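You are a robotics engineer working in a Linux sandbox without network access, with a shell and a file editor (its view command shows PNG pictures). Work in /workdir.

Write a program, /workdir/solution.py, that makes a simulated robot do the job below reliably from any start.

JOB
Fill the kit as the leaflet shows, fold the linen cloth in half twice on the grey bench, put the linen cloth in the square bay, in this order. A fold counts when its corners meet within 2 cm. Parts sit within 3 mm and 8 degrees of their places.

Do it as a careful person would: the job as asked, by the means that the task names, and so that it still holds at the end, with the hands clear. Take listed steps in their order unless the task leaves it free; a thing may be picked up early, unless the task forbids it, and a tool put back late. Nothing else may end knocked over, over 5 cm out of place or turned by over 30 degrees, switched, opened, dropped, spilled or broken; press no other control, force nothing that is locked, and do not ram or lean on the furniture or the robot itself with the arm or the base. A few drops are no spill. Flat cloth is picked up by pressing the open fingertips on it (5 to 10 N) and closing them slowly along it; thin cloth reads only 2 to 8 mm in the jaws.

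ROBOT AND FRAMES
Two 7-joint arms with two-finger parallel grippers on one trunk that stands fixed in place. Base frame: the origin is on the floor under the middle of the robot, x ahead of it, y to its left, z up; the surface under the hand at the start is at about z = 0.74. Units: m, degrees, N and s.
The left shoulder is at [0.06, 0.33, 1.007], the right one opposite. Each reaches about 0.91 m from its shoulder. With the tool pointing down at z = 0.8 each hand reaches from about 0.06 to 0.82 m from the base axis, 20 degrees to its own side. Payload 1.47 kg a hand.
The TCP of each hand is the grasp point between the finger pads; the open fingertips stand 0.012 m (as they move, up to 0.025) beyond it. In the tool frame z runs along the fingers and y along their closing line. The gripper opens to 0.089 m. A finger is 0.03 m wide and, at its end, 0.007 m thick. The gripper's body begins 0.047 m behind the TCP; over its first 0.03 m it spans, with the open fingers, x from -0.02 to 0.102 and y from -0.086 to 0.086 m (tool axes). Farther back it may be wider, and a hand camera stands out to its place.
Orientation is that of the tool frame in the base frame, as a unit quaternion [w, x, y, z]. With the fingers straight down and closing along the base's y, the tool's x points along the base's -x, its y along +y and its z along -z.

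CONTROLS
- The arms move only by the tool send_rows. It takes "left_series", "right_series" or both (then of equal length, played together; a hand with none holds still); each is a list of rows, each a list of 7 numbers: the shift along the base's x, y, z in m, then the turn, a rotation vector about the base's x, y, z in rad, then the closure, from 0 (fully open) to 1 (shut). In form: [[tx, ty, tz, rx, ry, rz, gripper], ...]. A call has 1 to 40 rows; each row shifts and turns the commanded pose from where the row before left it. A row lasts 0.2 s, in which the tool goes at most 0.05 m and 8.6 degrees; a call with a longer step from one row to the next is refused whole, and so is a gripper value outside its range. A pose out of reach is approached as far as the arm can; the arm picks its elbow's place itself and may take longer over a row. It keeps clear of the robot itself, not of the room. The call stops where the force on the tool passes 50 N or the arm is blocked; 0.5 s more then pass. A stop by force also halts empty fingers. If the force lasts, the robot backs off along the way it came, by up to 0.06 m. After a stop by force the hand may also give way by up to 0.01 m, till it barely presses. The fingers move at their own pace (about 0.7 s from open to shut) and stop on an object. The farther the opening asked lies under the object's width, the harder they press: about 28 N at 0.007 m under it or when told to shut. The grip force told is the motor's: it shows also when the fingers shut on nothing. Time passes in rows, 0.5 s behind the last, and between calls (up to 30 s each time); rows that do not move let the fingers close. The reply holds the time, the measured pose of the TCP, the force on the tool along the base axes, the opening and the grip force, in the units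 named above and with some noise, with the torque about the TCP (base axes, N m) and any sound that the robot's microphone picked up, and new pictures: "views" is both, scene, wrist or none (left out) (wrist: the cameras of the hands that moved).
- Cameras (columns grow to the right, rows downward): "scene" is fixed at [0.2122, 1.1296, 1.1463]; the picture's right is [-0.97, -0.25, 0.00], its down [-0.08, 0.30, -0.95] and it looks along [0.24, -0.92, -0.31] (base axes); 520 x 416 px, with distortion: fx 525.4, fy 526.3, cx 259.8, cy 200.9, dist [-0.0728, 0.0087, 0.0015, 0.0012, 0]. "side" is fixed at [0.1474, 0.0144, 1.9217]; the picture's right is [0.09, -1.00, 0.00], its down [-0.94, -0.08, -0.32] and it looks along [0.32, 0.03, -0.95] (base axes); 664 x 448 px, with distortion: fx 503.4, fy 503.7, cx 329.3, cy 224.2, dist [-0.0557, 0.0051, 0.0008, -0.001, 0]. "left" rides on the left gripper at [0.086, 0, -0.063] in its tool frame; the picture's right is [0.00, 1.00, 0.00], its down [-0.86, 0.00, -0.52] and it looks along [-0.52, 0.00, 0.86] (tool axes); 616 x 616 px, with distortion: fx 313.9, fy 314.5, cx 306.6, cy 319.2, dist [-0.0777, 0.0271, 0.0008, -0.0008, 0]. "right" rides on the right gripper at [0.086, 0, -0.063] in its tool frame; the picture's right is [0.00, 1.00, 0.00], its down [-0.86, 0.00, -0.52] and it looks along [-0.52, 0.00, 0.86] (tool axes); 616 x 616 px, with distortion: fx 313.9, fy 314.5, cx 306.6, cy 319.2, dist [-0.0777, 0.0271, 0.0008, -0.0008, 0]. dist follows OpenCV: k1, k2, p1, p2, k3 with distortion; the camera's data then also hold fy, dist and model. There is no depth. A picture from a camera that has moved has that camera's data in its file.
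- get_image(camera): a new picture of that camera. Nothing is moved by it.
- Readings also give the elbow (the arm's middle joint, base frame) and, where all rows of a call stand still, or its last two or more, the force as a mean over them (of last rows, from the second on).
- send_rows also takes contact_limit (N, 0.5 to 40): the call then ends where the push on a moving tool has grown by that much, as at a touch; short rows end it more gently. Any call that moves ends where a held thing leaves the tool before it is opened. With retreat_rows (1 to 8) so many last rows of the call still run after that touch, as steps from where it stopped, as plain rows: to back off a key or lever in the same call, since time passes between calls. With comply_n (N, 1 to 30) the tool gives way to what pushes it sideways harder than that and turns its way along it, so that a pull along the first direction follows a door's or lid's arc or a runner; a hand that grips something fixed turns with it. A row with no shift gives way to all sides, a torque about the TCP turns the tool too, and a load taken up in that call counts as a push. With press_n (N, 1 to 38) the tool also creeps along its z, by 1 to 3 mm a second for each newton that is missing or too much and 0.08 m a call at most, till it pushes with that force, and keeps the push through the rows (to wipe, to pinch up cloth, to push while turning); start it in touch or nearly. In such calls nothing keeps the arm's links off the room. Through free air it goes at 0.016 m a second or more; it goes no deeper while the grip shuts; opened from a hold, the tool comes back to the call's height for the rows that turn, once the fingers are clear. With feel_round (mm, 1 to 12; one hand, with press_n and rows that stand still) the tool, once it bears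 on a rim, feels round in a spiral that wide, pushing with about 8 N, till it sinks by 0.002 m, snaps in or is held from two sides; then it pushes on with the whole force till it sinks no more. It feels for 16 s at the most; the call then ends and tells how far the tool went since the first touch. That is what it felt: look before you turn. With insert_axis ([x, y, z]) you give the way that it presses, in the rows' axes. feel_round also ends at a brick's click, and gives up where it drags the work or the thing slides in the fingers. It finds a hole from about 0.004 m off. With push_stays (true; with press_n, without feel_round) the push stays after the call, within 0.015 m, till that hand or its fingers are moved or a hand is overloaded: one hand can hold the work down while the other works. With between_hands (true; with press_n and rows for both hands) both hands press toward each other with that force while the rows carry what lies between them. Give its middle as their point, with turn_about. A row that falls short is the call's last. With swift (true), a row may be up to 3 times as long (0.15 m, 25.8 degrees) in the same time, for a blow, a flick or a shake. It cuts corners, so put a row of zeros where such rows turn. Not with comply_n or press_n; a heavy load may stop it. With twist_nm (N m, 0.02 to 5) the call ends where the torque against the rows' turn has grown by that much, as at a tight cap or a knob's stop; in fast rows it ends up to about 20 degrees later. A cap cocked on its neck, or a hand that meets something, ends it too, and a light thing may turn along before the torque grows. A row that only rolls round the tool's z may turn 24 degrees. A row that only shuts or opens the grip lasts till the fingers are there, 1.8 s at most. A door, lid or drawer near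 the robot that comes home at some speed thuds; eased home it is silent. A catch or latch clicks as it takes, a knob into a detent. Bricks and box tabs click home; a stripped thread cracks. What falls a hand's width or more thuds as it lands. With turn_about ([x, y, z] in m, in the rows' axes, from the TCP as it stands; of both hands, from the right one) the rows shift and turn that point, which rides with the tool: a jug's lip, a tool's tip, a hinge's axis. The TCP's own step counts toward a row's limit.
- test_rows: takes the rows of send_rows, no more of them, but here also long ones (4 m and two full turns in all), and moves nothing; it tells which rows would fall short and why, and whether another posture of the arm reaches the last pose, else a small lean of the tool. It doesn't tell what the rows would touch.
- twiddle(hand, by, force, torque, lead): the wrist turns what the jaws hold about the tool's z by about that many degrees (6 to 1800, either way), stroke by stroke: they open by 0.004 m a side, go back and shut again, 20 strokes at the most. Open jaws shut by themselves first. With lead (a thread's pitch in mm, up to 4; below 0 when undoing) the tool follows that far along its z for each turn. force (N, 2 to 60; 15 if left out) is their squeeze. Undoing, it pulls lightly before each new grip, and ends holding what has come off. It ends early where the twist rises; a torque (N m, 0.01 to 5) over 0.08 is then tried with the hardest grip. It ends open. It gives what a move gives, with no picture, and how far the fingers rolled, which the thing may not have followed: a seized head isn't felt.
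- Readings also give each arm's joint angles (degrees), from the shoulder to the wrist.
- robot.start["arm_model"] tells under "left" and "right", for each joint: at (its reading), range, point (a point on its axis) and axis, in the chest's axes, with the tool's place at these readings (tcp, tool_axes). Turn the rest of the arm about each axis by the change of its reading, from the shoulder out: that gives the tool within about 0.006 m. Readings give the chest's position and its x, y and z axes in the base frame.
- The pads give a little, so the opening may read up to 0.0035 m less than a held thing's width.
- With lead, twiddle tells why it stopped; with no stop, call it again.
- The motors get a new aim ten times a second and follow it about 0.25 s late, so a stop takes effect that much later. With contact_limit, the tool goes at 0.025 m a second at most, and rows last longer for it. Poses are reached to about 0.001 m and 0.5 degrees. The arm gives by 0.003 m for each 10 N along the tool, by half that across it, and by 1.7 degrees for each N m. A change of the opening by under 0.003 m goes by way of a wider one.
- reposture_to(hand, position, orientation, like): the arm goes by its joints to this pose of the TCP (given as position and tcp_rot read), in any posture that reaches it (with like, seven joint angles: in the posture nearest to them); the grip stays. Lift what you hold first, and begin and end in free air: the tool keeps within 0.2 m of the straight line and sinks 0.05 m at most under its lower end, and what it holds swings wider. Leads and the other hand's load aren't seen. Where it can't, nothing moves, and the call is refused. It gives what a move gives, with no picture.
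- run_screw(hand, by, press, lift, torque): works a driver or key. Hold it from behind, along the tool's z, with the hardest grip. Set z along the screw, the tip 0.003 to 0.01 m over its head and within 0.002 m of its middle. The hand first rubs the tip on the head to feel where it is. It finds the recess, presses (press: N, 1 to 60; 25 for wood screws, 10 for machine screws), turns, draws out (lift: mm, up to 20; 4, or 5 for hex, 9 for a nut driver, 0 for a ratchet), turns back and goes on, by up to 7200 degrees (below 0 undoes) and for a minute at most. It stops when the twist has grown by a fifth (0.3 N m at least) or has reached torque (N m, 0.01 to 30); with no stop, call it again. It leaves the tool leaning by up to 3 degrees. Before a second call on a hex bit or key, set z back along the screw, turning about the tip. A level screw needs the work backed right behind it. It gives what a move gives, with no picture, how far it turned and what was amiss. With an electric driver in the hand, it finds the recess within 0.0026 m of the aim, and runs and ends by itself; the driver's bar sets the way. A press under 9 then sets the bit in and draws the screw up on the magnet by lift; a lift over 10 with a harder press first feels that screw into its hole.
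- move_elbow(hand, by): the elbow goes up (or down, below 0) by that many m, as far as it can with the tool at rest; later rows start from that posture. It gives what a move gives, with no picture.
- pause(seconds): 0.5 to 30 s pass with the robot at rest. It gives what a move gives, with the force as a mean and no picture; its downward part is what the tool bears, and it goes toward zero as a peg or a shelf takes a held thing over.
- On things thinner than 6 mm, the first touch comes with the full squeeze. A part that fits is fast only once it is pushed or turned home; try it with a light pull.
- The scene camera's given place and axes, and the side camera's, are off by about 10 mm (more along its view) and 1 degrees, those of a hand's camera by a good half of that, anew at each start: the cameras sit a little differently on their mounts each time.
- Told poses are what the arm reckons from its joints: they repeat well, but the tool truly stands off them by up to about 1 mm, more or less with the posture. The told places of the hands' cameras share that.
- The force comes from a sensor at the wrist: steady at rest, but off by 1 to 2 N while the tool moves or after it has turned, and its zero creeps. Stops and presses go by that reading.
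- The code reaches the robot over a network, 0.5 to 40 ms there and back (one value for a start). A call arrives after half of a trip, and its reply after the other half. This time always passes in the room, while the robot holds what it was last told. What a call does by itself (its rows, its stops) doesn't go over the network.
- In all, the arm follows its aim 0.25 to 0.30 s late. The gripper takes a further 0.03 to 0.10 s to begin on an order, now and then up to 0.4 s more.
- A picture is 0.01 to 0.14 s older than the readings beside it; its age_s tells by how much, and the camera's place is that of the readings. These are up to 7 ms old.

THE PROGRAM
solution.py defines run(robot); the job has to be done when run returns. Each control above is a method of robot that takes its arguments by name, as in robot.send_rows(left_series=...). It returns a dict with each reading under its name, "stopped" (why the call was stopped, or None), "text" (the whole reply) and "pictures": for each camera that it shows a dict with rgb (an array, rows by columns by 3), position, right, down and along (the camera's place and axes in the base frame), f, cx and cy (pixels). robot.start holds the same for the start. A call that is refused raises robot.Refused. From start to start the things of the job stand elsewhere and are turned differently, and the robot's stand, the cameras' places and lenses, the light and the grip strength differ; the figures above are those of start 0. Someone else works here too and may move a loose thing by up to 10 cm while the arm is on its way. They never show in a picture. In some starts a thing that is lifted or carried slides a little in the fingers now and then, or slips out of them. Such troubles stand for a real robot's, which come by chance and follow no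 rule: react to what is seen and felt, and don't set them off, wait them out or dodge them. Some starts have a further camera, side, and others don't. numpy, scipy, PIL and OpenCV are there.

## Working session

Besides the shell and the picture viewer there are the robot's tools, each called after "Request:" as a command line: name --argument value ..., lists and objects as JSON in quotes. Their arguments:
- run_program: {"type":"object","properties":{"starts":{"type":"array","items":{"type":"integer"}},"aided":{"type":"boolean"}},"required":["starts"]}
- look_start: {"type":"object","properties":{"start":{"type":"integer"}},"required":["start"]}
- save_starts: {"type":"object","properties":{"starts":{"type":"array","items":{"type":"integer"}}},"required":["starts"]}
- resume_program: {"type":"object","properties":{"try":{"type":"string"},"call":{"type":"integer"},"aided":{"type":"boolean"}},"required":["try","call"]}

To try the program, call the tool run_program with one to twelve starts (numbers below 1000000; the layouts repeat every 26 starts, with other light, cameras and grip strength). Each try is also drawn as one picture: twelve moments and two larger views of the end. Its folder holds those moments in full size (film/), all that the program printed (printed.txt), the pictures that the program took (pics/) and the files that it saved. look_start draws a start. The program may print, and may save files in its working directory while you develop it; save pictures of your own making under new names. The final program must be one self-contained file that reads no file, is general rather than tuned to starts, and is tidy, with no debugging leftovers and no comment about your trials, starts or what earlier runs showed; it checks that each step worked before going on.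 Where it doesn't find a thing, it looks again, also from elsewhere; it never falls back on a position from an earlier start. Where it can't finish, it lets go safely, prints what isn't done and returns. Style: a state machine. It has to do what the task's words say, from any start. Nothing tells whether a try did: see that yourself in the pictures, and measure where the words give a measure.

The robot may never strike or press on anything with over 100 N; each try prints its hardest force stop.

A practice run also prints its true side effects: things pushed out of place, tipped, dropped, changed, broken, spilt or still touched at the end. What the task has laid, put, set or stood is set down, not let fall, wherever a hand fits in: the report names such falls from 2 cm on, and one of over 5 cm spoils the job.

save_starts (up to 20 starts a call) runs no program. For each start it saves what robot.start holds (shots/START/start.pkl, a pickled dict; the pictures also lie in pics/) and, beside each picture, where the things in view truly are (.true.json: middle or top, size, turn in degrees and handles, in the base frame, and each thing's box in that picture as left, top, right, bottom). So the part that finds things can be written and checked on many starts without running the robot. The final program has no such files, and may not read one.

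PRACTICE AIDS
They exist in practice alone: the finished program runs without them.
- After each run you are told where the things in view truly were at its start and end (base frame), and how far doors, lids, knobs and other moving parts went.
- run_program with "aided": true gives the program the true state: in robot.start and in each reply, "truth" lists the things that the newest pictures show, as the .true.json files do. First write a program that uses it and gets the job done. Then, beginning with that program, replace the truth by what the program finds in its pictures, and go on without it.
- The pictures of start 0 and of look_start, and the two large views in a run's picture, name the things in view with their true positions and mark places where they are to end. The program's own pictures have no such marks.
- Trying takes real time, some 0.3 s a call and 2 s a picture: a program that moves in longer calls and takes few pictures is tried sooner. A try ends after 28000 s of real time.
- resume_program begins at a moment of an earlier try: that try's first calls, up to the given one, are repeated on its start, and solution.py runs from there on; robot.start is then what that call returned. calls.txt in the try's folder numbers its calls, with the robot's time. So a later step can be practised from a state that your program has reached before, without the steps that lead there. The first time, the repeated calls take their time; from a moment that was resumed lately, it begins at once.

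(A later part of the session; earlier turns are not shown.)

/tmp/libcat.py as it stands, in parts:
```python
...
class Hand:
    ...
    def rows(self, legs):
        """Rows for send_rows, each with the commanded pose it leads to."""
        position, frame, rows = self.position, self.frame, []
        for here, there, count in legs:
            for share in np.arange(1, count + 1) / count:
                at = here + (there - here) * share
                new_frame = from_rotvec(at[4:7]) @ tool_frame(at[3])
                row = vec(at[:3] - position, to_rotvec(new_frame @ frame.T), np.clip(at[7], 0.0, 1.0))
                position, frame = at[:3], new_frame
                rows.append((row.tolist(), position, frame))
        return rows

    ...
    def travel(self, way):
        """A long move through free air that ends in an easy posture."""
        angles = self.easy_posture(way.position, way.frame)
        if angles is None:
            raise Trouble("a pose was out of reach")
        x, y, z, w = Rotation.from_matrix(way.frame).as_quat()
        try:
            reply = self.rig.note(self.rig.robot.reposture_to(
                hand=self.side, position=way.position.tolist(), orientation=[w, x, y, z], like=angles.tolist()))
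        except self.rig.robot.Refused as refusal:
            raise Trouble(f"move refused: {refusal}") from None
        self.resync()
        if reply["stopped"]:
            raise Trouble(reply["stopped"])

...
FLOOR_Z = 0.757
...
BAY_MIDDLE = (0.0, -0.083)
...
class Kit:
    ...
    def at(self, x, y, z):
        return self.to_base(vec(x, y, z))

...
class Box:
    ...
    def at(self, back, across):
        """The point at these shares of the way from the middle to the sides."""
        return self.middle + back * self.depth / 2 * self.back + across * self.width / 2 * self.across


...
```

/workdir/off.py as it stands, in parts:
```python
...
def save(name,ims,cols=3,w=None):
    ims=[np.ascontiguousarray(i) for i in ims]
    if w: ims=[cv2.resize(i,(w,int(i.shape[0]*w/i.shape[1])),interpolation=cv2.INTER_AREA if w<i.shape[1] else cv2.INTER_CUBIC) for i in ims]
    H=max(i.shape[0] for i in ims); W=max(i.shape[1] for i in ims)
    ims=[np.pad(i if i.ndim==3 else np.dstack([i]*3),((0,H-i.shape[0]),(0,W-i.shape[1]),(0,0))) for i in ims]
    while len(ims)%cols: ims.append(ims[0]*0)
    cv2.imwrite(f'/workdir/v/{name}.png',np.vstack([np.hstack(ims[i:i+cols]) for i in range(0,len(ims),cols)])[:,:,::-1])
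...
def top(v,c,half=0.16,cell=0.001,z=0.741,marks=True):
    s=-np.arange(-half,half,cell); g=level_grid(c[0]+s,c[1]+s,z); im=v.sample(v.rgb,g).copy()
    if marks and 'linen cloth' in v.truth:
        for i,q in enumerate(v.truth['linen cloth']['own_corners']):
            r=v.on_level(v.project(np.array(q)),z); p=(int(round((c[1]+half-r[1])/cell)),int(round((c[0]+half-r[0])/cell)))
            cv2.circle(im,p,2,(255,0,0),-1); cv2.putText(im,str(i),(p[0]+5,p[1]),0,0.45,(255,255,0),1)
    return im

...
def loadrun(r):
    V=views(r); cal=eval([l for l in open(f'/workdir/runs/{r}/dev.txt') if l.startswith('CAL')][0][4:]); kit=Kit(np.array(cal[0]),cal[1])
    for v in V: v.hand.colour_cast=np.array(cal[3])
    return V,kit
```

Request:
run_program --starts '[0,3,7,10,11,12,17,19,21,23]' --aided true

```text
start 0: the program ran to its end; ended at 258 s after 108 calls; force stops 0; side effects: none; picture: runs/105_start0/film.png
truly, at the start (base frame, m): green gel jar middle [0.432, 0.355, 0.766], turned -100.0 degrees; blue gel jar middle [0.445, 0.298, 0.766], turned 0.0 degrees; pink gel jar middle [0.364, 0.533, 0.754], turned -78.0 degrees; purple gel jar middle [0.515, 0.377, 0.766], turned 95.0 degrees; beige gel jar middle [0.505, 0.295, 0.766], turned 107.0 degrees; ring mould middle [0.427, 0.523, 0.751], turned 147.0 degrees; mixing beaker middle [0.626, 0.405, 0.772], turned 27.0 degrees; gloss bottle middle [0.385, 0.438, 0.791], turned 125.0 degrees; yellow tint bottle middle [0.377, 0.35, 0.787], turned -49.0 degrees; red tint bottle middle [0.666, 0.339, 0.787], turned 37.0 degrees; small resin bottle middle [0.588, 0.497, 0.787], turned 167.0 degrees; linen cloth middle [0.571, -0.324, 0.76], its own corners [[0.644, -0.424, 0.741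], [0.592, -0.345, 0.741], [0.525, -0.253, 0.741], [0.463, -0.361, 0.741]], 25% lying open; grey bench top [0.735, 0.205, 0.74], turned -90.0 degrees; square bay top [0.512, -0.006, 0.757], turned -90.0 degrees; class kit middle [0.512, 0.077, 0.762], turned -90.0 degrees; kit board middle [0.63, 0.175, 0.75], turned -90.0 degrees
truly, at the end (base frame, m): green gel jar middle [0.432, 0.355, 0.766], turned -100.0 degrees; blue gel jar middle [0.445, 0.298, 0.766], turned 0.0 degrees; pink gel jar middle [0.364, 0.533, 0.754], turned -78.0 degrees; purple gel jar middle [0.515, 0.377, 0.766], turned 95.0 degrees; beige gel jar middle [0.505, 0.295, 0.766], turned 107.0 degrees; ring mould middle [0.427, 0.523, 0.751], turned 147.0 degrees; mixing beaker middle [0.626, 0.405, 0.772], turned 27.0 degrees; gloss bottle middle [0.385, 0.438, 0.791], turned 125.0 degrees; yellow tint bottle middle [0.377, 0.35, 0.787], turned -49.0 degrees; red tint bottle middle [0.666, 0.339, 0.787], turned 37.0 degrees; small resin bottle middle [0.588, 0.497, 0.787], turned 167.0 degrees; linen cloth middle [0.583, -0.273, 0.744], its own corners [[0.63, -0.44, 0.749], [0.573, -0.181, 0.741], [0.503, -0.113, 0.759], [0.456, -0.377, 0.744]], 66% lying open; grey bench top [0.735, 0.205, 0.74], turned -90.0 degrees; square bay top [0.512, -0.006, 0.757], turned -90.0 degrees; class kit middle [0.512, 0.077, 0.762], turned -90.0 degrees

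start 3: the program ran to its end; ended at 308 s after 144 calls; force stops 0; side effects: none; picture: runs/105_start3/film.png
truly, at the start (base frame, m): green gel jar middle [0.311, 0.324, 0.766], turned 144.0 degrees; blue gel jar middle [0.331, 0.238, 0.766], turned 96.0 degrees; pink gel jar middle [0.483, 0.316, 0.766], turned 51.0 degrees; purple gel jar middle [0.407, 0.348, 0.766], turned -18.0 degrees; beige gel jar middle [0.496, 0.244, 0.766], turned -16.0 degrees; ring mould middle [0.39, 0.219, 0.763], turned 73.0 degrees; mixing beaker middle [0.34, 0.441, 0.76], turned 170.0 degrees; gloss bottle middle [0.407, 0.296, 0.791], turned -18.0 degrees; yellow tint bottle middle [0.413, 0.409, 0.775], turned 42.0 degrees; red tint bottle middle [0.297, 0.393, 0.775], turned 83.0 degrees; small resin bottle middle [0.535, 0.36, 0.799], turned -96.0 degrees; linen cloth middle [0.425, -0.382, 0.754], its own corners [[0.455, -0.489, 0.741], [0.435, -0.408, 0.741], [0.387, -0.292, 0.741], [0.324, -0.336, 0.741]], 25% lying open; grey bench top [0.635, 0.105, 0.74], turned -90.0 degrees; square bay top [0.412, -0.106, 0.757], turned -90.0 degrees; class kit middle [0.412, -0.023, 0.762], turned -90.0 degrees; kit board middle [0.53, 0.075, 0.75], turned -90.0 degrees
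truly, at the end (base frame, m): green gel jar middle [0.311, 0.324, 0.766], turned 144.0 degrees; blue gel jar middle [0.331, 0.238, 0.766], turned 96.0 degrees; pink gel jar middle [0.483, 0.316, 0.766], turned 51.0 degrees; purple gel jar middle [0.407, 0.348, 0.766], turned -18.0 degrees; beige gel jar middle [0.496, 0.244, 0.766], turned -16.0 degrees; ring mould middle [0.39, 0.219, 0.763], turned 73.0 degrees; mixing beaker middle [0.34, 0.441, 0.76], turned 170.0 degrees; gloss bottle middle [0.407, 0.296, 0.791], turned -18.0 degrees; yellow tint bottle middle [0.413, 0.409, 0.775], turned 42.0 degrees; red tint bottle middle [0.297, 0.393, 0.775], turned 83.0 degrees; small resin bottle middle [0.535, 0.36, 0.799], turned -96.0 degrees; linen cloth middle [0.412, -0.119, 0.761], its own corners [[0.35, -0.194, 0.76], [0.352, -0.189, 0.761], [0.344, -0.178, 0.766], [0.345, -0.162, 0.77]], 26% lying open; grey bench top [0.635, 0.105, 0.74], turned -90.0 degrees; square bay top [0.412, -0.106, 0.757], turned -90.0 degrees; class kit middle [0.412, -0.023, 0.762], turned -90.0 degrees; kit board middle [0.53, 0.075, 0.75], turned -90.0 degrees

start 7: the program ran to its end; ended at 332 s after 166 calls; force stops 0; side effects: none; picture: runs/105_start7/film.png
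truly, at the start (base frame, m): green gel jar middle [0.638, 0.493, 0.766], turned -38.0 degrees; blue gel jar middle [0.619, 0.349, 0.766], turned 19.0 degrees; pink gel jar middle [0.567, 0.575, 0.754], turned -60.0 degrees; purple gel jar middle [0.703, 0.513, 0.766], turned 9.0 degrees; beige gel jar middle [0.375, 0.542, 0.754], turned 75.0 degrees; ring mould middle [0.411, 0.357, 0.763], turned 176.0 degrees; mixing beaker middle [0.45, 0.562, 0.76], turned 41.0 degrees; gloss bottle middle [0.665, 0.382, 0.791], turned 178.0 degrees; yellow tint bottle middle [0.389, 0.455, 0.787], turned -142.0 degrees; red tint bottle middle [0.465, 0.504, 0.787], turned -158.0 degrees; small resin bottle middle [0.535, 0.403, 0.799], turned 87.0 degrees; linen cloth middle [0.563, -0.261, 0.757], its own corners [[0.647, -0.337, 0.741], [0.584, -0.268, 0.741], [0.506, -0.172, 0.741], [0.447, -0.308, 0.742]], 29% lying open; grey bench top [0.735, 0.255, 0.74], turned -90.0 degrees; square bay top [0.512, 0.044, 0.757], turned -90.0 degrees; class kit middle [0.512, 0.127, 0.762], turned -90.0 degrees; folded green t-shirt middle [0.499, 0.907, 0.771], turned -89.0 degrees
truly, at the end (base frame, m): green gel jar middle [0.638, 0.493, 0.766], turned -38.0 degrees; blue gel jar middle [0.619, 0.349, 0.766], turned 19.0 degrees; pink gel jar middle [0.567, 0.575, 0.754], turned -60.0 degrees; purple gel jar middle [0.703, 0.513, 0.766], turned 9.0 degrees; beige gel jar middle [0.375, 0.542, 0.754], turned 75.0 degrees; ring mould middle [0.411, 0.357, 0.763], turned 176.0 degrees; mixing beaker middle [0.45, 0.562, 0.76], turned 41.0 degrees; gloss bottle middle [0.665, 0.382, 0.791], turned 178.0 degrees; yellow tint bottle middle [0.389, 0.455, 0.787], turned -142.0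 degrees; red tint bottle middle [0.465, 0.504, 0.787], turned -158.0 degrees; small resin bottle middle [0.535, 0.403, 0.799], turned 87.0 degrees; linen cloth middle [0.513, 0.04, 0.762], its own corners [[0.449, -0.03, 0.762], [0.451, -0.025, 0.761], [0.444, -0.013, 0.759], [0.448, -0.013, 0.77]], 24% lying open; square bay top [0.512, 0.044, 0.757], turned -90.0 degrees; class kit middle [0.512, 0.127, 0.762], turned -90.0 degrees; kit board middle [0.63, 0.225, 0.75], turned -90.0 degrees; class kit leaflet middle [0.794, 0.225, 0.885], turned -90.0 degrees

start 10: the program ran to its end; ended at 348 s after 166 calls; force stops 0; side effects: none; picture: runs/105_start10/film.png
truly, at the start (base frame, m): green gel jar middle [0.51, 0.381, 0.766], turned 127.0 degrees; blue gel jar middle [0.328, 0.38, 0.766], turned -11.0 degrees; pink gel jar middle [0.598, 0.288, 0.766], turned -94.0 degrees; purple gel jar middle [0.63, 0.459, 0.766], turned 35.0 degrees; beige gel jar middle [0.415, 0.506, 0.754], turned 174.0 degrees; ring mould middle [0.394, 0.335, 0.763], turned 87.0 degrees; mixing beaker middle [0.555, 0.514, 0.76], turned -22.0 degrees; gloss bottle middle [0.611, 0.373, 0.791], turned 178.0 degrees; yellow tint bottle middle [0.303, 0.493, 0.775], turned -74.0 degrees; red tint bottle middle [0.512, 0.439, 0.787], turned 88.0 degrees; small resin bottle middle [0.448, 0.435, 0.799], turned -159.0 degrees; linen cloth middle [0.488, -0.354, 0.756], its own corners [[0.546, -0.428, 0.741], [0.504, -0.348, 0.741], [0.423, -0.279, 0.741], [0.374, -0.37, 0.742]], 26% lying open; grey bench top [0.685, 0.205, 0.74], turned -90.0 degrees; square bay top [0.462, -0.006, 0.757], turned -90.0 degrees; class kit middle [0.462, 0.077, 0.762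], turned -90.0 degrees; folded green t-shirt middle [0.449, 0.857, 0.771], turned -89.0 degrees
truly, at the end (base frame, m): green gel jar middle [0.51, 0.381, 0.766], turned 127.0 degrees; blue gel jar middle [0.328, 0.38, 0.766], turned -11.0 degrees; pink gel jar middle [0.598, 0.288, 0.766], turned -94.0 degrees; purple gel jar middle [0.63, 0.459, 0.766], turned 35.0 degrees; beige gel jar middle [0.415, 0.506, 0.754], turned 174.0 degrees; ring mould middle [0.394, 0.335, 0.763], turned 87.0 degrees; mixing beaker middle [0.555, 0.514, 0.76], turned -22.0 degrees; gloss bottle middle [0.611, 0.373, 0.791], turned 178.0 degrees; yellow tint bottle middle [0.303, 0.493, 0.775], turned -74.0 degrees; red tint bottle middle [0.512, 0.439, 0.787], turned 88.0 degrees; small resin bottle middle [0.448, 0.435, 0.799], turned -159.0 degrees; linen cloth middle [0.459, -0.014, 0.762], its own corners [[0.394, -0.08, 0.758], [0.398, -0.076, 0.76], [0.396, -0.08, 0.762], [0.391, -0.065, 0.763]], 24% lying open; grey bench top [0.685, 0.205, 0.74], turned -90.0 degrees; square bay top [0.462, -0.006, 0.757], turned -90.0 degrees; class kit middle [0.462, 0.077, 0.762], turned -90.0 degrees; kit board middle [0.58, 0.175, 0.75], turned -90.0 degrees

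start 11: the program ran to its end; ended at 307 s after 144 calls; force stops 0; side effects: none; picture: runs/105_start11/film.png
truly, at the start (base frame, m): green gel jar middle [0.58, 0.537, 0.754], turned 94.0 degrees; blue gel jar middle [0.595, 0.446, 0.766], turned 179.0 degrees; pink gel jar middle [0.39, 0.429, 0.766], turned -44.0 degrees; purple gel jar middle [0.479, 0.292, 0.766], turned -175.0 degrees; beige gel jar middle [0.349, 0.235, 0.76], turned 9.0 degrees; ring mould middle [0.412, 0.515, 0.751], turned 104.0 degrees; mixing beaker middle [0.72, 0.426, 0.772], turned -88.0 degrees; gloss bottle middle [0.558, 0.289, 0.791], turned -106.0 degrees; yellow tint bottle middle [0.591, 0.363, 0.787], turned 20.0 degrees; red tint bottle middle [0.472, 0.343, 0.787], turned 118.0 degrees; small resin bottle middle [0.527, 0.454, 0.799], turned 102.0 degrees; linen cloth middle [0.525, -0.306, 0.76], its own corners [[0.609, -0.394, 0.741], [0.548, -0.317, 0.741], [0.476, -0.241, 0.741], [0.417, -0.346, 0.741]], 24% lying open; grey bench top [0.735, 0.205, 0.74], turned -90.0 degrees; square bay top [0.512, -0.006, 0.757], turned -90.0 degrees; class kit middle [0.512, 0.077, 0.762], turned -90.0 degrees; folded green t-shirt middle [0.499, 0.857, 0.771], turned -89.0 degrees
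truly, at the end (base frame, m): green gel jar middle [0.58, 0.537, 0.754], turned 94.0 degrees; blue gel jar middle [0.595, 0.446, 0.766], turned 179.0 degrees; pink gel jar middle [0.39, 0.429, 0.766], turned -44.0 degrees; purple gel jar middle [0.479, 0.292, 0.766], turned -175.0 degrees; beige gel jar middle [0.349, 0.235, 0.76], turned 9.0 degrees; ring mould middle [0.412, 0.515, 0.751], turned 104.0 degrees; mixing beaker middle [0.72, 0.426, 0.772], turned -88.0 degrees; gloss bottle middle [0.558, 0.289, 0.791], turned -106.0 degrees; yellow tint bottle middle [0.591, 0.363, 0.787], turned 20.0 degrees; red tint bottle middle [0.472, 0.343, 0.787], turned 118.0 degrees; small resin bottle middle [0.527, 0.454, 0.799], turned 102.0 degrees; linen cloth middle [0.512, -0.013, 0.763], its own corners [[0.454, -0.097, 0.777], [0.451, -0.072, 0.761], [0.444, -0.061, 0.76], [0.448, -0.058, 0.772]], 26% lying open; grey bench top [0.735, 0.205, 0.74], turned -90.0 degrees; square bay top [0.512, -0.006, 0.757], turned -90.0 degrees; class kit middle [0.512, 0.077, 0.762], turned -90.0 degrees; kit board middle [0.63, 0.175, 0.75], turned -90.0 degrees

start 12: the program ran to its end; ended at 313 s after 144 calls; force stops 0; side effects: none; picture: runs/105_start12/film.png
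truly, at the start (base frame, m): green gel jar middle [0.352, 0.586, 0.754], turned -76.0 degrees; blue gel jar middle [0.418, 0.545, 0.754], turned -21.0 degrees; pink gel jar middle [0.565, 0.361, 0.766], turned -106.0 degrees; purple gel jar middle [0.513, 0.475, 0.766], turned -46.0 degrees; beige gel jar middle [0.3, 0.512, 0.76], turned 10.0 degrees; ring mould middle [0.469, 0.345, 0.763], turned -86.0 degrees; mixing beaker middle [0.421, 0.436, 0.772], turned 59.0 degrees; gloss bottle middle [0.35, 0.359, 0.791], turned 64.0 degrees; yellow tint bottle middle [0.612, 0.478, 0.787], turned 55.0 degrees; red tint bottle middle [0.639, 0.569, 0.751], turned 175.0 degrees; small resin bottle middle [0.537, 0.574, 0.787], turned 170.0 degrees; linen cloth middle [0.513, -0.274, 0.754], its own corners [[0.564, -0.354, 0.741], [0.525, -0.271, 0.74], [0.44, -0.202, 0.743], [0.396, -0.287, 0.741]], 27% lying open; grey bench top [0.685, 0.255, 0.74], turned -90.0 degrees; square bay top [0.462, 0.044, 0.757], turned -90.0 degrees; class kit middle [0.462, 0.127, 0.762], turned -90.0 degrees; kit board middle [0.58, 0.225, 0.75], turned -90.0 degrees
truly, at the end (base frame, m): green gel jar middle [0.352, 0.586, 0.754], turned -76.0 degrees; blue gel jar middle [0.418, 0.545, 0.754], turned -21.0 degrees; pink gel jar middle [0.565, 0.361, 0.766], turned -106.0 degrees; purple gel jar middle [0.513, 0.475, 0.766], turned -46.0 degrees; beige gel jar middle [0.3, 0.512, 0.76], turned 10.0 degrees; ring mould middle [0.469, 0.345, 0.763], turned -86.0 degrees; mixing beaker middle [0.421, 0.436, 0.772], turned 59.0 degrees; gloss bottle middle [0.35, 0.359, 0.791], turned 64.0 degrees; yellow tint bottle middle [0.612, 0.478, 0.787], turned 55.0 degrees; red tint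 bottle middle [0.639, 0.569, 0.751], turned 175.0 degrees; small resin bottle middle [0.537, 0.574, 0.787], turned 170.0 degrees; linen cloth middle [0.464, 0.031, 0.761], its own corners [[0.408, -0.044, 0.767], [0.409, -0.041, 0.766], [0.401, -0.031, 0.763], [0.4, -0.016, 0.772]], 26% lying open; grey bench top [0.685, 0.255, 0.74], turned -90.0 degrees; square bay top [0.462, 0.044, 0.757], turned -90.0 degrees; class kit middle [0.462, 0.127, 0.762], turned -90.0 degrees; kit board middle [0.58, 0.225, 0.75], turned -90.0 degrees

start 17: the program ran to its end; ended at 318 s after 135 calls; force stops 0; side effects: none; picture: runs/105_start17/film.png
truly, at the start (base frame, m): green gel jar middle [0.443, 0.581, 0.754], turned -90.0 degrees; blue gel jar middle [0.551, 0.427, 0.766], turned -108.0 degrees; pink gel jar middle [0.429, 0.441, 0.766], turned 88.0 degrees; purple gel jar middle [0.668, 0.34, 0.766], turned 169.0 degrees; beige gel jar middle [0.761, 0.518, 0.766], turned 49.0 degrees; ring mould middle [0.432, 0.502, 0.763], turned 59.0 degrees; mixing beaker middle [0.572, 0.555, 0.757], turned -178.0 degrees; gloss bottle middle [0.553, 0.352, 0.791], turned -72.0 degrees; yellow tint bottle middle [0.501, 0.554, 0.775], turned -23.0 degrees; red tint bottle middle [0.715, 0.399, 0.787], turned 1.0 degrees; small resin bottle middle [0.599, 0.348, 0.799], turned 15.0 degrees; linen cloth middle [0.546, -0.232, 0.757], its own corners [[0.595, -0.332, 0.741], [0.562, -0.252, 0.741], [0.511, -0.146, 0.741], [0.434, -0.201, 0.741]], 25% lying open; grey bench top [0.785, 0.255, 0.74], turned -90.0 degrees; square bay top [0.562, 0.044, 0.757], turned -90.0 degrees; class kit middle [0.562, 0.127, 0.762], turned -90.0 degrees;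 kit board middle [0.68, 0.225, 0.75], turned -90.0 degrees
truly, at the end (base frame, m): green gel jar middle [0.443, 0.581, 0.754], turned -90.0 degrees; blue gel jar middle [0.551, 0.427, 0.766], turned -108.0 degrees; pink gel jar middle [0.429, 0.441, 0.766], turned 88.0 degrees; purple gel jar middle [0.668, 0.34, 0.766], turned 169.0 degrees; beige gel jar middle [0.761, 0.518, 0.766], turned 49.0 degrees; ring mould middle [0.432, 0.502, 0.763], turned 59.0 degrees; mixing beaker middle [0.572, 0.555, 0.757], turned -178.0 degrees; gloss bottle middle [0.553, 0.352, 0.791], turned -72.0 degrees; yellow tint bottle middle [0.501, 0.554, 0.775], turned -23.0 degrees; red tint bottle middle [0.715, 0.399, 0.787], turned 1.0 degrees; small resin bottle middle [0.599, 0.348, 0.799], turned 15.0 degrees; linen cloth middle [0.54, -0.218, 0.744], its own corners [[0.481, -0.296, 0.75], [0.47, -0.261, 0.741], [0.47, -0.262, 0.742], [0.492, -0.284, 0.741]], 27% lying open; grey bench top [0.785, 0.255, 0.74], turned -90.0 degrees; square bay top [0.562, 0.044, 0.757], turned -90.0 degrees; class kit middle [0.562, 0.127, 0.762], turned -90.0 degrees

start 19: the program ran to its end; ended at 325 s after 153 calls; force stops 0; side effects: none; picture: runs/105_start19/film.png
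truly, at the start (base frame, m): green gel jar middle [0.402, 0.555, 0.754], turned 152.0 degrees; blue gel jar middle [0.528, 0.492, 0.766], turned 110.0 degrees; pink gel jar middle [0.611, 0.482, 0.766], turned 110.0 degrees; purple gel jar middle [0.323, 0.558, 0.754], turned -89.0 degrees; beige gel jar middle [0.559, 0.363, 0.766], turned -114.0 degrees; ring mould middle [0.426, 0.355, 0.763], turned -90.0 degrees; mixing beaker middle [0.495, 0.589, 0.76], turned -149.0 degrees; gloss bottle middle [0.663, 0.535, 0.779], turned -26.0 degrees; yellow tint bottle middle [0.487, 0.426, 0.787], turned 61.0 degrees; red tint bottle middle [0.351, 0.485, 0.787], turned 43.0 degrees; small resin bottle middle [0.463, 0.491, 0.799], turned 134.0 degrees; linen cloth middle [0.459, -0.204, 0.756], its own corners [[0.546, -0.279, 0.741], [0.48, -0.217, 0.741], [0.375, -0.135, 0.741], [0.344, -0.221, 0.742]], 28% lying open; grey bench top [0.685, 0.255, 0.74], turned -90.0 degrees; square bay top [0.462, 0.044, 0.757], turned -90.0 degrees; class kit middle [0.462, 0.127, 0.762], turned -90.0 degrees; kit board middle [0.58, 0.225, 0.75], turned -90.0 degrees
truly, at the end (base frame, m): green gel jar middle [0.402, 0.555, 0.754], turned 152.0 degrees; blue gel jar middle [0.528, 0.492, 0.766], turned 110.0 degrees; pink gel jar middle [0.611, 0.482, 0.766], turned 110.0 degrees; purple gel jar middle [0.323, 0.558, 0.754], turned -89.0 degrees; beige gel jar middle [0.559, 0.363, 0.766], turned -114.0 degrees; ring mould middle [0.426, 0.355, 0.763], turned -90.0 degrees; mixing beaker middle [0.495, 0.589, 0.76], turned -149.0 degrees; gloss bottle middle [0.663, 0.535, 0.779], turned -26.0 degrees; yellow tint bottle middle [0.487, 0.426, 0.787], turned 61.0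 degrees; red tint bottle middle [0.351, 0.485, 0.787], turned 43.0 degrees; small resin bottle middle [0.463, 0.491, 0.799], turned 134.0 degrees; linen cloth middle [0.462, 0.04, 0.763], its own corners [[0.4, -0.03, 0.758], [0.4, -0.024, 0.76], [0.391, -0.011, 0.76], [0.394, -0.011, 0.77]], 24% lying open; grey bench top [0.685, 0.255, 0.74], turned -90.0 degrees; square bay top [0.462, 0.044, 0.757], turned -90.0 degrees; class kit middle [0.462, 0.127, 0.762], turned -90.0 degrees; kit board middle [0.58, 0.225, 0.75], turned -90.0 degrees

start 21: the program ran to its end; ended at 386 s after 172 calls; force stops 0; side effects: none; picture: runs/105_start21/film.png
truly, at the start (base frame, m): green gel jar middle [0.644, 0.496, 0.754], turned -174.0 degrees; blue gel jar middle [0.329, 0.461, 0.766], turned -38.0 degrees; pink gel jar middle [0.488, 0.314, 0.766], turned -154.0 degrees; purple gel jar middle [0.604, 0.304, 0.766], turned -77.0 degrees; beige gel jar middle [0.426, 0.374, 0.766], turned -90.0 degrees; ring mould middle [0.567, 0.364, 0.763], turned -88.0 degrees; mixing beaker middle [0.422, 0.539, 0.76], turned 174.0 degrees; gloss bottle middle [0.535, 0.419, 0.791], turned 83.0 degrees; yellow tint bottle middle [0.3, 0.389, 0.775], turned -49.0 degrees; red tint bottle middle [0.48, 0.406, 0.787], turned 2.0 degrees; small resin bottle middle [0.537, 0.523, 0.787], turned -135.0 degrees; linen cloth middle [0.52, -0.241, 0.758], its own corners [[0.597, -0.328, 0.741], [0.545, -0.248, 0.741], [0.478, -0.159, 0.74], [0.406, -0.265, 0.742]], 28% lying open; grey bench top [0.685, 0.205, 0.74], turned -90.0 degrees; square bay top [0.462, -0.006, 0.757], turned -90.0 degrees; class kit middle [0.462, 0.077, 0.762], turned -90.0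 degrees; kit board middle [0.58, 0.175, 0.75], turned -90.0 degrees
truly, at the end (base frame, m): green gel jar middle [0.644, 0.496, 0.754], turned -174.0 degrees; blue gel jar middle [0.329, 0.461, 0.766], turned -38.0 degrees; pink gel jar middle [0.488, 0.314, 0.766], turned -154.0 degrees; purple gel jar middle [0.604, 0.304, 0.766], turned -77.0 degrees; beige gel jar middle [0.426, 0.374, 0.766], turned -90.0 degrees; ring mould middle [0.567, 0.364, 0.763], turned -88.0 degrees; mixing beaker middle [0.422, 0.539, 0.76], turned 174.0 degrees; gloss bottle middle [0.535, 0.419, 0.791], turned 83.0 degrees; yellow tint bottle middle [0.3, 0.389, 0.775], turned -49.0 degrees; red tint bottle middle [0.48, 0.406, 0.787], turned 2.0 degrees; small resin bottle middle [0.537, 0.523, 0.787], turned -135.0 degrees; linen cloth middle [0.46, -0.01, 0.763], its own corners [[0.395, -0.077, 0.759], [0.399, -0.062, 0.761], [0.4, -0.06, 0.777], [0.397, -0.08, 0.758]], 23% lying open; grey bench top [0.685, 0.205, 0.74], turned -90.0 degrees; square bay top [0.462, -0.006, 0.757], turned -90.0 degrees; class kit middle [0.462, 0.077, 0.762], turned -90.0 degrees; kit board middle [0.58, 0.175, 0.75], turned -90.0 degrees

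start 23: the program ran to its end; ended at 379 s after 172 calls; force stops 0; side effects: none; picture: runs/105_start23/film.png
truly, at the start (base frame, m): green gel jar middle [0.278, 0.51, 0.754], turned -160.0 degrees; blue gel jar middle [0.218, 0.509, 0.754], turned -81.0 degrees; pink gel jar middle [0.35, 0.517, 0.754], turned 175.0 degrees; purple gel jar middle [0.481, 0.406, 0.766], turned 143.0 degrees; beige gel jar middle [0.415, 0.363, 0.766], turned -2.0 degrees; ring mould middle [0.228, 0.325, 0.763], turned 42.0 degrees; mixing beaker middle [0.37, 0.456, 0.772], turned -16.0 degrees; gloss bottle middle [0.255, 0.403, 0.791], turned -8.0 degrees; yellow tint bottle middle [0.531, 0.486, 0.775], turned 155.0 degrees; red tint bottle middle [0.518, 0.291, 0.787], turned 85.0 degrees; small resin bottle middle [0.447, 0.3, 0.799], turned 0.0 degrees; linen cloth middle [0.395, -0.286, 0.755], its own corners [[0.428, -0.405, 0.741], [0.408, -0.312, 0.74], [0.375, -0.195, 0.741], [0.277, -0.253, 0.741]], 27% lying open; grey bench top [0.585, 0.205, 0.74], turned -90.0 degrees; square bay top [0.362, -0.006, 0.757], turned -90.0 degrees; class kit leaflet middle [0.644, 0.175, 0.885], turned -90.0 degrees; class kit middle [0.362, 0.077, 0.762], turned -90.0 degrees
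truly, at the end (base frame, m): green gel jar middle [0.278, 0.51, 0.754], turned -160.0 degrees; blue gel jar middle [0.218, 0.509, 0.754], turned -81.0 degrees; pink gel jar middle [0.35, 0.517, 0.754], turned 175.0 degrees; purple gel jar middle [0.481, 0.406, 0.766], turned 143.0 degrees; beige gel jar middle [0.415, 0.363, 0.766], turned -2.0 degrees; ring mould middle [0.228, 0.325, 0.763], turned 42.0 degrees; mixing beaker middle [0.37, 0.456, 0.772], turned -16.0 degrees; gloss bottle middle [0.255, 0.403, 0.791], turned -8.0 degrees; yellow tint bottle middle [0.531, 0.486, 0.775], turned 155.0 degrees; red tint bottle middle [0.518, 0.291, 0.787], turned 85.0 degrees; small resin bottle middle [0.447, 0.3, 0.799], turned 0.0 degrees; linen cloth middle [0.366, -0.005, 0.762], its own corners [[0.427, -0.067, 0.758], [0.425, -0.067, 0.759], [0.428, -0.069, 0.765], [0.426, -0.067, 0.766]], 21% lying open; grey bench top [0.585, 0.205, 0.74], turned -90.0 degrees; square bay top [0.362, -0.006, 0.757], turned -90.0 degrees; class kit middle [0.362, 0.077, 0.762], turned -90.0 degrees; kit board middle [0.48, 0.175, 0.75], turned -90.0 degrees
```

```bash
cd /workdir; W=130 ./st 105
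```

```text
== 105_start0
  a0.22 209x130 f0.59
39 open_cloth
   try c3:20 c0:25 
   c2.5 b180 jaw 2.0 0.0
   jaw 2.0 0.0 z0.77
OPEN_CLOTH: the cloth is not in the fingers
68 recover_cloth
  a0.25 207x135 f0.64
89 open_cloth
   try c1:65 c0:24 
   c2.2 b180 jaw 2.0 2.0
   span 235 jaw 2.0 2.0
  a0.67 219x274 f0.81
172 open_cloth
   try c1:77 c0:52 
   c1.3 b180 jaw 2.5 2.5
   span 225 jaw 2.5 2.5
  a0.68 211x307 f0.76
258 give_up
END 258
== 105_start3
  a0.15 84x212 f0.61
38 open_cloth
   try c3:20 c0:26 
   c1.1 b-180 jaw 2.1 2.1
   span 235 jaw 1.8 2.1
  a1.00 275x276 f0.97 skew 8 true 12 err 4,7,3,14
114 square_cloth
  a1.01 273x276 f0.97 skew -4 true 2 err 3,4,4,15
149 fold_once
   c0.0 b-180 jaw 2.1 2.4
  a0.44 143x240 f0.93 STRIP 01 al -2 bk 3 23 al 1 bk 1 z 4,4,40,39
229 fold_twice
   bite 2.1 at -20,-170 dir -89 len 251
  a0.26 139x143 f0.97 PACKET S17 b 6,3,-2,-6 s -2,-5,4,2 z 1,2,7,12
268 stow_cloth
   63.7 z-3.6 F5 S17 b 6,3,-2,-7 s -2,-5,4,3 z 1,2,8,12
   6.3 z2.2 F2 S23 b 8,5,1,-13 s -1,-4,4,1 z 1,2,8,11
   4.6 z24.0 F-1 S35 b 14,9,-3,-19 s -2,-4,4,1 z 2,3,9,12
   59.8 z94.8 F-0 S34 b 13,8,-3,-19 s -2,-4,4,3 z 2,3,8,12
END 308
== 105_start7
  a0.28 226x150 f0.60
38 open_cloth
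   try c3:23 c0:21 
   c2.0 b-180 jaw 1.8 3.2
   span 211 jaw 1.8 2.1
  a1.00 277x277 f0.95 skew 12 true 18 err 3,5,2,15
117 square_cloth
  a1.01 275x275 f0.97 skew -3 true 7 err 3,4,3,16
153 square_cloth
  a1.01 274x276 f0.97 skew -3 true 7 err 3,4,3,16
191 fold_once
   c0.0 b-180 jaw 2.1 2.1
  a0.44 142x240 f0.94 STRIP 01 al -3 bk 4 23 al -1 bk 0 z 3,3,43,39
260 fold_twice
   bite 2.1 at -20,-170 dir -90 len 251
  a0.26 138x143 f0.97 PACKET S16 b 6,3,-3,-6 s -1,-4,3,2 z 2,3,1,12
297 stow_cloth
   63.3 z-3.2 F5 S16 b 6,3,-3,-6 s -1,-5,3,2 z 2,3,1,12
   3.8 z2.6 F6 S16 b 6,4,-4,-7 s 0,-4,3,1 z 2,2,1,11
   3.8 z24.0 F0 S19 b 9,5,-7,-8 s -1,-3,4,1 z 4,3,1,12
   59.5 z94.8 F-1 S19 b 10,5,-7,-7 s -1,-3,4,0 z 4,3,1,12
END 332
== 105_start10
  a0.25 180x151 f0.68
39 open_cloth
   try c3:21 c0:22 
   c1.4 b180 jaw 4.1 2.4
   span 235 jaw 1.5 2.0
  a0.99 275x273 f0.96 skew 4 true 11 err 13,5,2,5
121 square_cloth
  a1.01 276x274 f0.97 skew -3 true 6 err 11,6,4,5
161 square_cloth
  a1.01 276x275 f0.98 skew -4 true 5 err 11,6,5,5
197 fold_once
   c0.0 b180 jaw 2.0 2.0
  a0.44 142x238 f0.94 STRIP 01 al -4 bk 4 23 al 2 bk 1 z 1,4,37,32
276 fold_twice
   bite 2.0 at -18,-170 dir -90 len 249
  a0.27 139x145 f0.96 PACKET S15 b 2,-2,5,-6 s 0,-3,-2,6 z 0,1,1,5
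313 stow_cloth
   63.2 z-3.1 F5 S15 b 3,-1,6,-6 s 0,-3,-2,6 z 0,1,1,5
   4.1 z2.7 F10 S17 b 3,-1,6,-10 s 1,-3,-1,4 z 0,2,2,5
   4.1 z24.0 F3 S17 b 5,1,5,-11 s 0,-3,-1,4 z 0,2,4,5
   59.7 z94.8 F1 S16 b 5,1,5,-10 s 1,-3,-1,4 z 0,2,4,5
END 348
== 105_start11
  a0.20 233x122 f0.52
39 open_cloth
   try c3:22 c0:25 
   c2.2 b180 jaw 3.2 2.1
   span 225 jaw 2.1 2.1
  a0.98 274x276 f0.94 skew 5 true 14 err 9,4,2,15
124 square_cloth
  a0.99 272x277 f0.95 skew -4 true 7 err 10,4,2,16
162 fold_once
   c0.0 b180 jaw 2.3 2.1
  a0.44 144x240 f0.93 STRIP 01 al -3 bk 3 23 al 2 bk -1 z 4,5,36,35
235 fold_twice
   bite 2.1 at -20,-170 dir -89 len 251
  a0.26 138x144 f0.97 PACKET S19 b 6,3,-2,-7 s 0,-3,3,0 z 3,4,7,16
273 stow_cloth
   64.0 z-3.6 F5 S19 b 7,4,-3,-7 s 0,-3,2,0 z 3,4,7,16
   11.5 z2.2 F5 S18 b 6,4,-3,-7 s 1,-3,3,-1 z 3,4,7,16
   8.4 z24.0 F0 S41 b 24,1,-10,-13 s -4,-2,5,1 z 24,4,3,14
   59.6 z94.8 F-1 S41 b 25,0,-11,-14 s -5,-2,5,1 z 19,3,2,14
END 307
== 105_start12
  a0.26 181x151 f0.68
39 open_cloth
   try c3:20 c0:23 
   c1.1 b180 jaw 2.0 2.0
   span 235 jaw 2.0 2.0
  a1.01 280x273 f0.96 skew 9 true 13 err 10,8,4,18
120 square_cloth
  a1.00 276x275 f0.96 skew -8 true 1 err 7,4,6,19
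159 fold_once
   c0.0 b180 jaw 2.0 2.0
  a0.43 142x236 f0.93 STRIP 01 al 0 bk 3 23 al -2 bk 1 z 5,5,38,30
239 fold_twice
   bite 2.0 at -22,-170 dir -90 len 247
  a0.26 139x143 f0.97 PACKET S14 b 1,1,1,-4 s 0,-3,2,0 z 0,1,1,13
278 stow_cloth
   63.2 z-3.7 F5 S14 b 2,2,1,-4 s 0,-3,2,0 z 0,1,1,13
   4.4 z2.1 F2 S23 b 6,6,3,-14 s 0,-3,3,1 z 1,1,1,14
   4.4 z24.0 F1 S30 b 11,8,-2,-18 s -3,-4,4,4 z 9,8,5,14
   60.4 z94.8 F0 S30 b 11,8,-2,-17 s -4,-5,3,4 z 9,8,5,14
END 313
== 105_start17
SIGHT_RIGHT: the kit does not show
  a0.21 213x110 f0.65
44 open_cloth
   try c3:23 c0:24 
   c1.5 b180 jaw 2.0 6.8
   span 210 jaw 2.0 3.2
  a0.82 263x267 f0.85
121 open_cloth
   try c1:21 c0:23 none
   try c2:26 c3:29 
   c2.4 b180 jaw 2.0 2.0
   span 226 jaw 2.0 1.6
  a0.97 284x269 f0.93 skew 11 true 27 err 15,4,10,33
203 fold_once
   c0.0 b180 jaw 2.0 2.8
  a0.43 144x247 f0.88 STRIP 03 al -17 bk 6 12 al -3 bk -1 z 18,40,42,0
279 fold_twice
   bite 2.0 at -15,-170 dir -90 len 244
  a0.27 150x147 f0.88 PACKET S38 b 20,-15,-14,8 s -3,8,8,-14 z 9,0,1,0
318 open_cloth
END 318
== 105_start19
  a0.26 151x217 f0.59
48 open_cloth
   try c3:18 c0:28 
   c1.1 b-180 jaw 2.0 2.0
   span 228 jaw 2.0 2.0
  a1.01 275x278 f0.96 skew 11 true 14 err 4,6,2,15
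132 square_cloth
  a0.99 269x277 f0.97 skew -9 true -0 err 5,5,3,16
172 fold_once
   c0.0 b-180 jaw 2.0 2.0
  a0.45 146x251 f0.89 STRIP 01 al 0 bk 4 23 al -7 bk 1 z 4,4,43,38
252 fold_twice
   bite 2.0 at -38,-170 dir -86 len 255
  a0.27 141x147 f0.96 PACKET S21 b 6,7,-5,-7 s -3,-6,5,4 z 0,1,1,13
291 stow_cloth
   64.0 z-4.1 F5 S20 b 6,5,-5,-7 s -3,-6,6,5 z 0,1,2,13
   7.2 z1.7 F10 S18 b 6,5,-5,-6 s -3,-6,6,4 z 0,1,1,12
   4.0 z24.0 F1 S23 b 11,5,-8,-8 s -4,-4,5,2 z 0,2,1,12
   60.0 z94.8 F0 S23 b 11,5,-8,-8 s -4,-4,5,2 z 0,2,2,12
END 325
== 105_start21
  a0.27 230x141 f0.61
39 open_cloth
   try c3:21 c0:20 
   c1.1 b180 jaw 2.0 1.6
   span 196 jaw 2.0 1.6
  a0.78 262x262 f0.83
116 open_cloth
   try c2:24 c3:27 
   c2.1 b180 jaw 2.0 2.0
   span 226 jaw 2.0 2.0
  a0.95 272x278 f0.92 skew 21 true 13 err 6,6,19,18
200 square_cloth
  a0.97 275x275 f0.94 skew 8 true 5 err 6,7,17,18
235 fold_once
   c0.0 b180 jaw 2.0 2.0
  a0.44 143x240 f0.93 STRIP 03 al -5 bk -5 12 al -9 bk 0 z 6,41,25,2
309 fold_twice
   bite 2.0 at -23,-170 dir -89 len 249
  a0.26 138x143 f0.97 PACKET S25 b 8,-5,-7,3 s 0,-2,-2,4 z 0,2,20,0
352 stow_cloth
   63.2 z-3.8 F5 S25 b 8,-5,-7,3 s 0,-1,-1,4 z 0,2,20,0
   3.6 z2.0 F13 S27 b 9,-5,-9,5 s 0,-2,-2,3 z 0,2,20,0
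   3.6 z24.0 F4 S29 b 8,-8,-10,11 s 3,-1,-4,2 z 1,3,20,0
   59.9 z94.8 F0 S28 b 7,-8,-10,10 s 3,-1,-2,1 z 1,3,19,0
END 386
== 105_start23
  a0.25 123x220 f0.67
38 open_cloth
   try c3:22 c0:24 
   c1.6 b12 jaw 1.9 1.6
   span 186 jaw 1.9 1.6
  a0.86 279x259 f0.86
110 open_cloth
   try c3:24 c2:27 none
   try c3:22 c0:26 
   c1.6 b12 jaw 1.9 1.9
   span 212 jaw 1.9 1.9
  a0.94 267x276 f0.93 skew 14 true 17 err 26,23,3,13
188 square_cloth
  a0.99 270x276 f0.97 skew -3 true 2 err 28,21,4,5
227 fold_once
   c2.4 b-0 jaw 1.9 1.9
  a0.44 143x232 f0.97 STRIP 23 al -2 bk 1 01 al 2 bk 4 z 0,1,38,37
299 fold_twice
   bite 1.9 at 12,-170 dir -90 len 250
  a0.25 137x140 f0.97 PACKET S13 b 2,1,3,-5 s 0,3,-1,-3 z 0,1,11,11
338 stow_cloth
   63.4 z-3.7 F6 S13 b 2,1,3,-5 s 0,3,-1,-3 z 0,1,11,11
   6.1 z2.1 F3 S11 b 1,0,2,-3 s -1,3,-1,-2 z 0,1,11,10
   4.5 z24.0 F0 S9 b -1,-1,2,-1 s -1,2,-2,1 z 0,1,7,9
   60.5 z94.8 F-0 S8 b -1,-1,2,-1 s -1,2,-2,1 z 0,1,7,8
END 379
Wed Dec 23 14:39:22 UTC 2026
```

```bash
cd /workdir; cat > /tmp/a.py <<'EOF'
from off import *
ims=[]
R=(3,12,11,7,10,23)
for r in R:
    V,kit=loadrun(f'105_start{r}'); v=[v for v in V if v.tag.startswith('stow')][2]
    ims.append(cv2.resize(v.rgb[130:500,120:490],(260,260),interpolation=cv2.INTER_AREA))
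for r in R:
    V,kit=loadrun(f'105_start{r}'); v=[v for v in V if v.tag.startswith('stow')][3]
    ims.append(cv2.resize(v.rgb[130:500,120:490],(260,260),interpolation=cv2.INTER_AREA))
for r in R:
    V,kit=loadrun(f'105_start{r}'); v=[v for v in V if v.tag.startswith('check_bay')][-1]
    ims.append(top(v,kit.at(*BAY_MIDDLE,0),0.1,0.2/260,FLOOR_Z+0.004))
save('a',ims,6)
EOF
./py /tmp/a.py; for r in 3 11 12; do tail -22 runs/105_start$r/calls.txt | tr '\n' ';' | sed 's/send_rows/s/g; s/reposture_to/r/g; s/ s / /g'; echo; done
```

```text
123 267.2 r;124 268.2 pause;125 268.2 get_image;126 269.7 s;127 271.7 r;128 272.8 pause;129 272.8 get_image;130 274.5 s;131 275.8 s;132 278.0 s;133 278.0 get_image;134 288.3 s;135 288.3 get_image;136 296.9 s;137 299.1 s;138 299.1 get_image;139 303.5 s;140 303.5 get_image;141 305.1 s;142 306.9 r;143 307.9 pause;144 307.9 get_image;
123 272.3 r;124 273.3 pause;125 273.3 get_image;126 274.9 s;127 276.9 r;128 277.9 pause;129 277.9 get_image;130 279.6 s;131 280.9 s;132 283.1 s;133 283.1 get_image;134 288.4 s;135 288.4 get_image;136 296.9 s;137 299.1 s;138 299.1 get_image;139 303.5 s;140 303.5 get_image;141 304.4 s;142 306.0 r;143 307.1 pause;144 307.1 get_image;
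123 277.1 r;124 278.1 pause;125 278.1 get_image;126 279.7 s;127 281.7 r;128 282.7 pause;129 282.7 get_image;130 284.4 s;131 285.8 s;132 287.9 s;133 287.9 get_image;134 294.2 s;135 294.2 get_image;136 302.8 s;137 304.9 s;138 304.9 get_image;139 309.3 s;140 309.3 get_image;141 310.5 s;142 312.1 r;143 313.1 pause;144 313.1 get_image;
```

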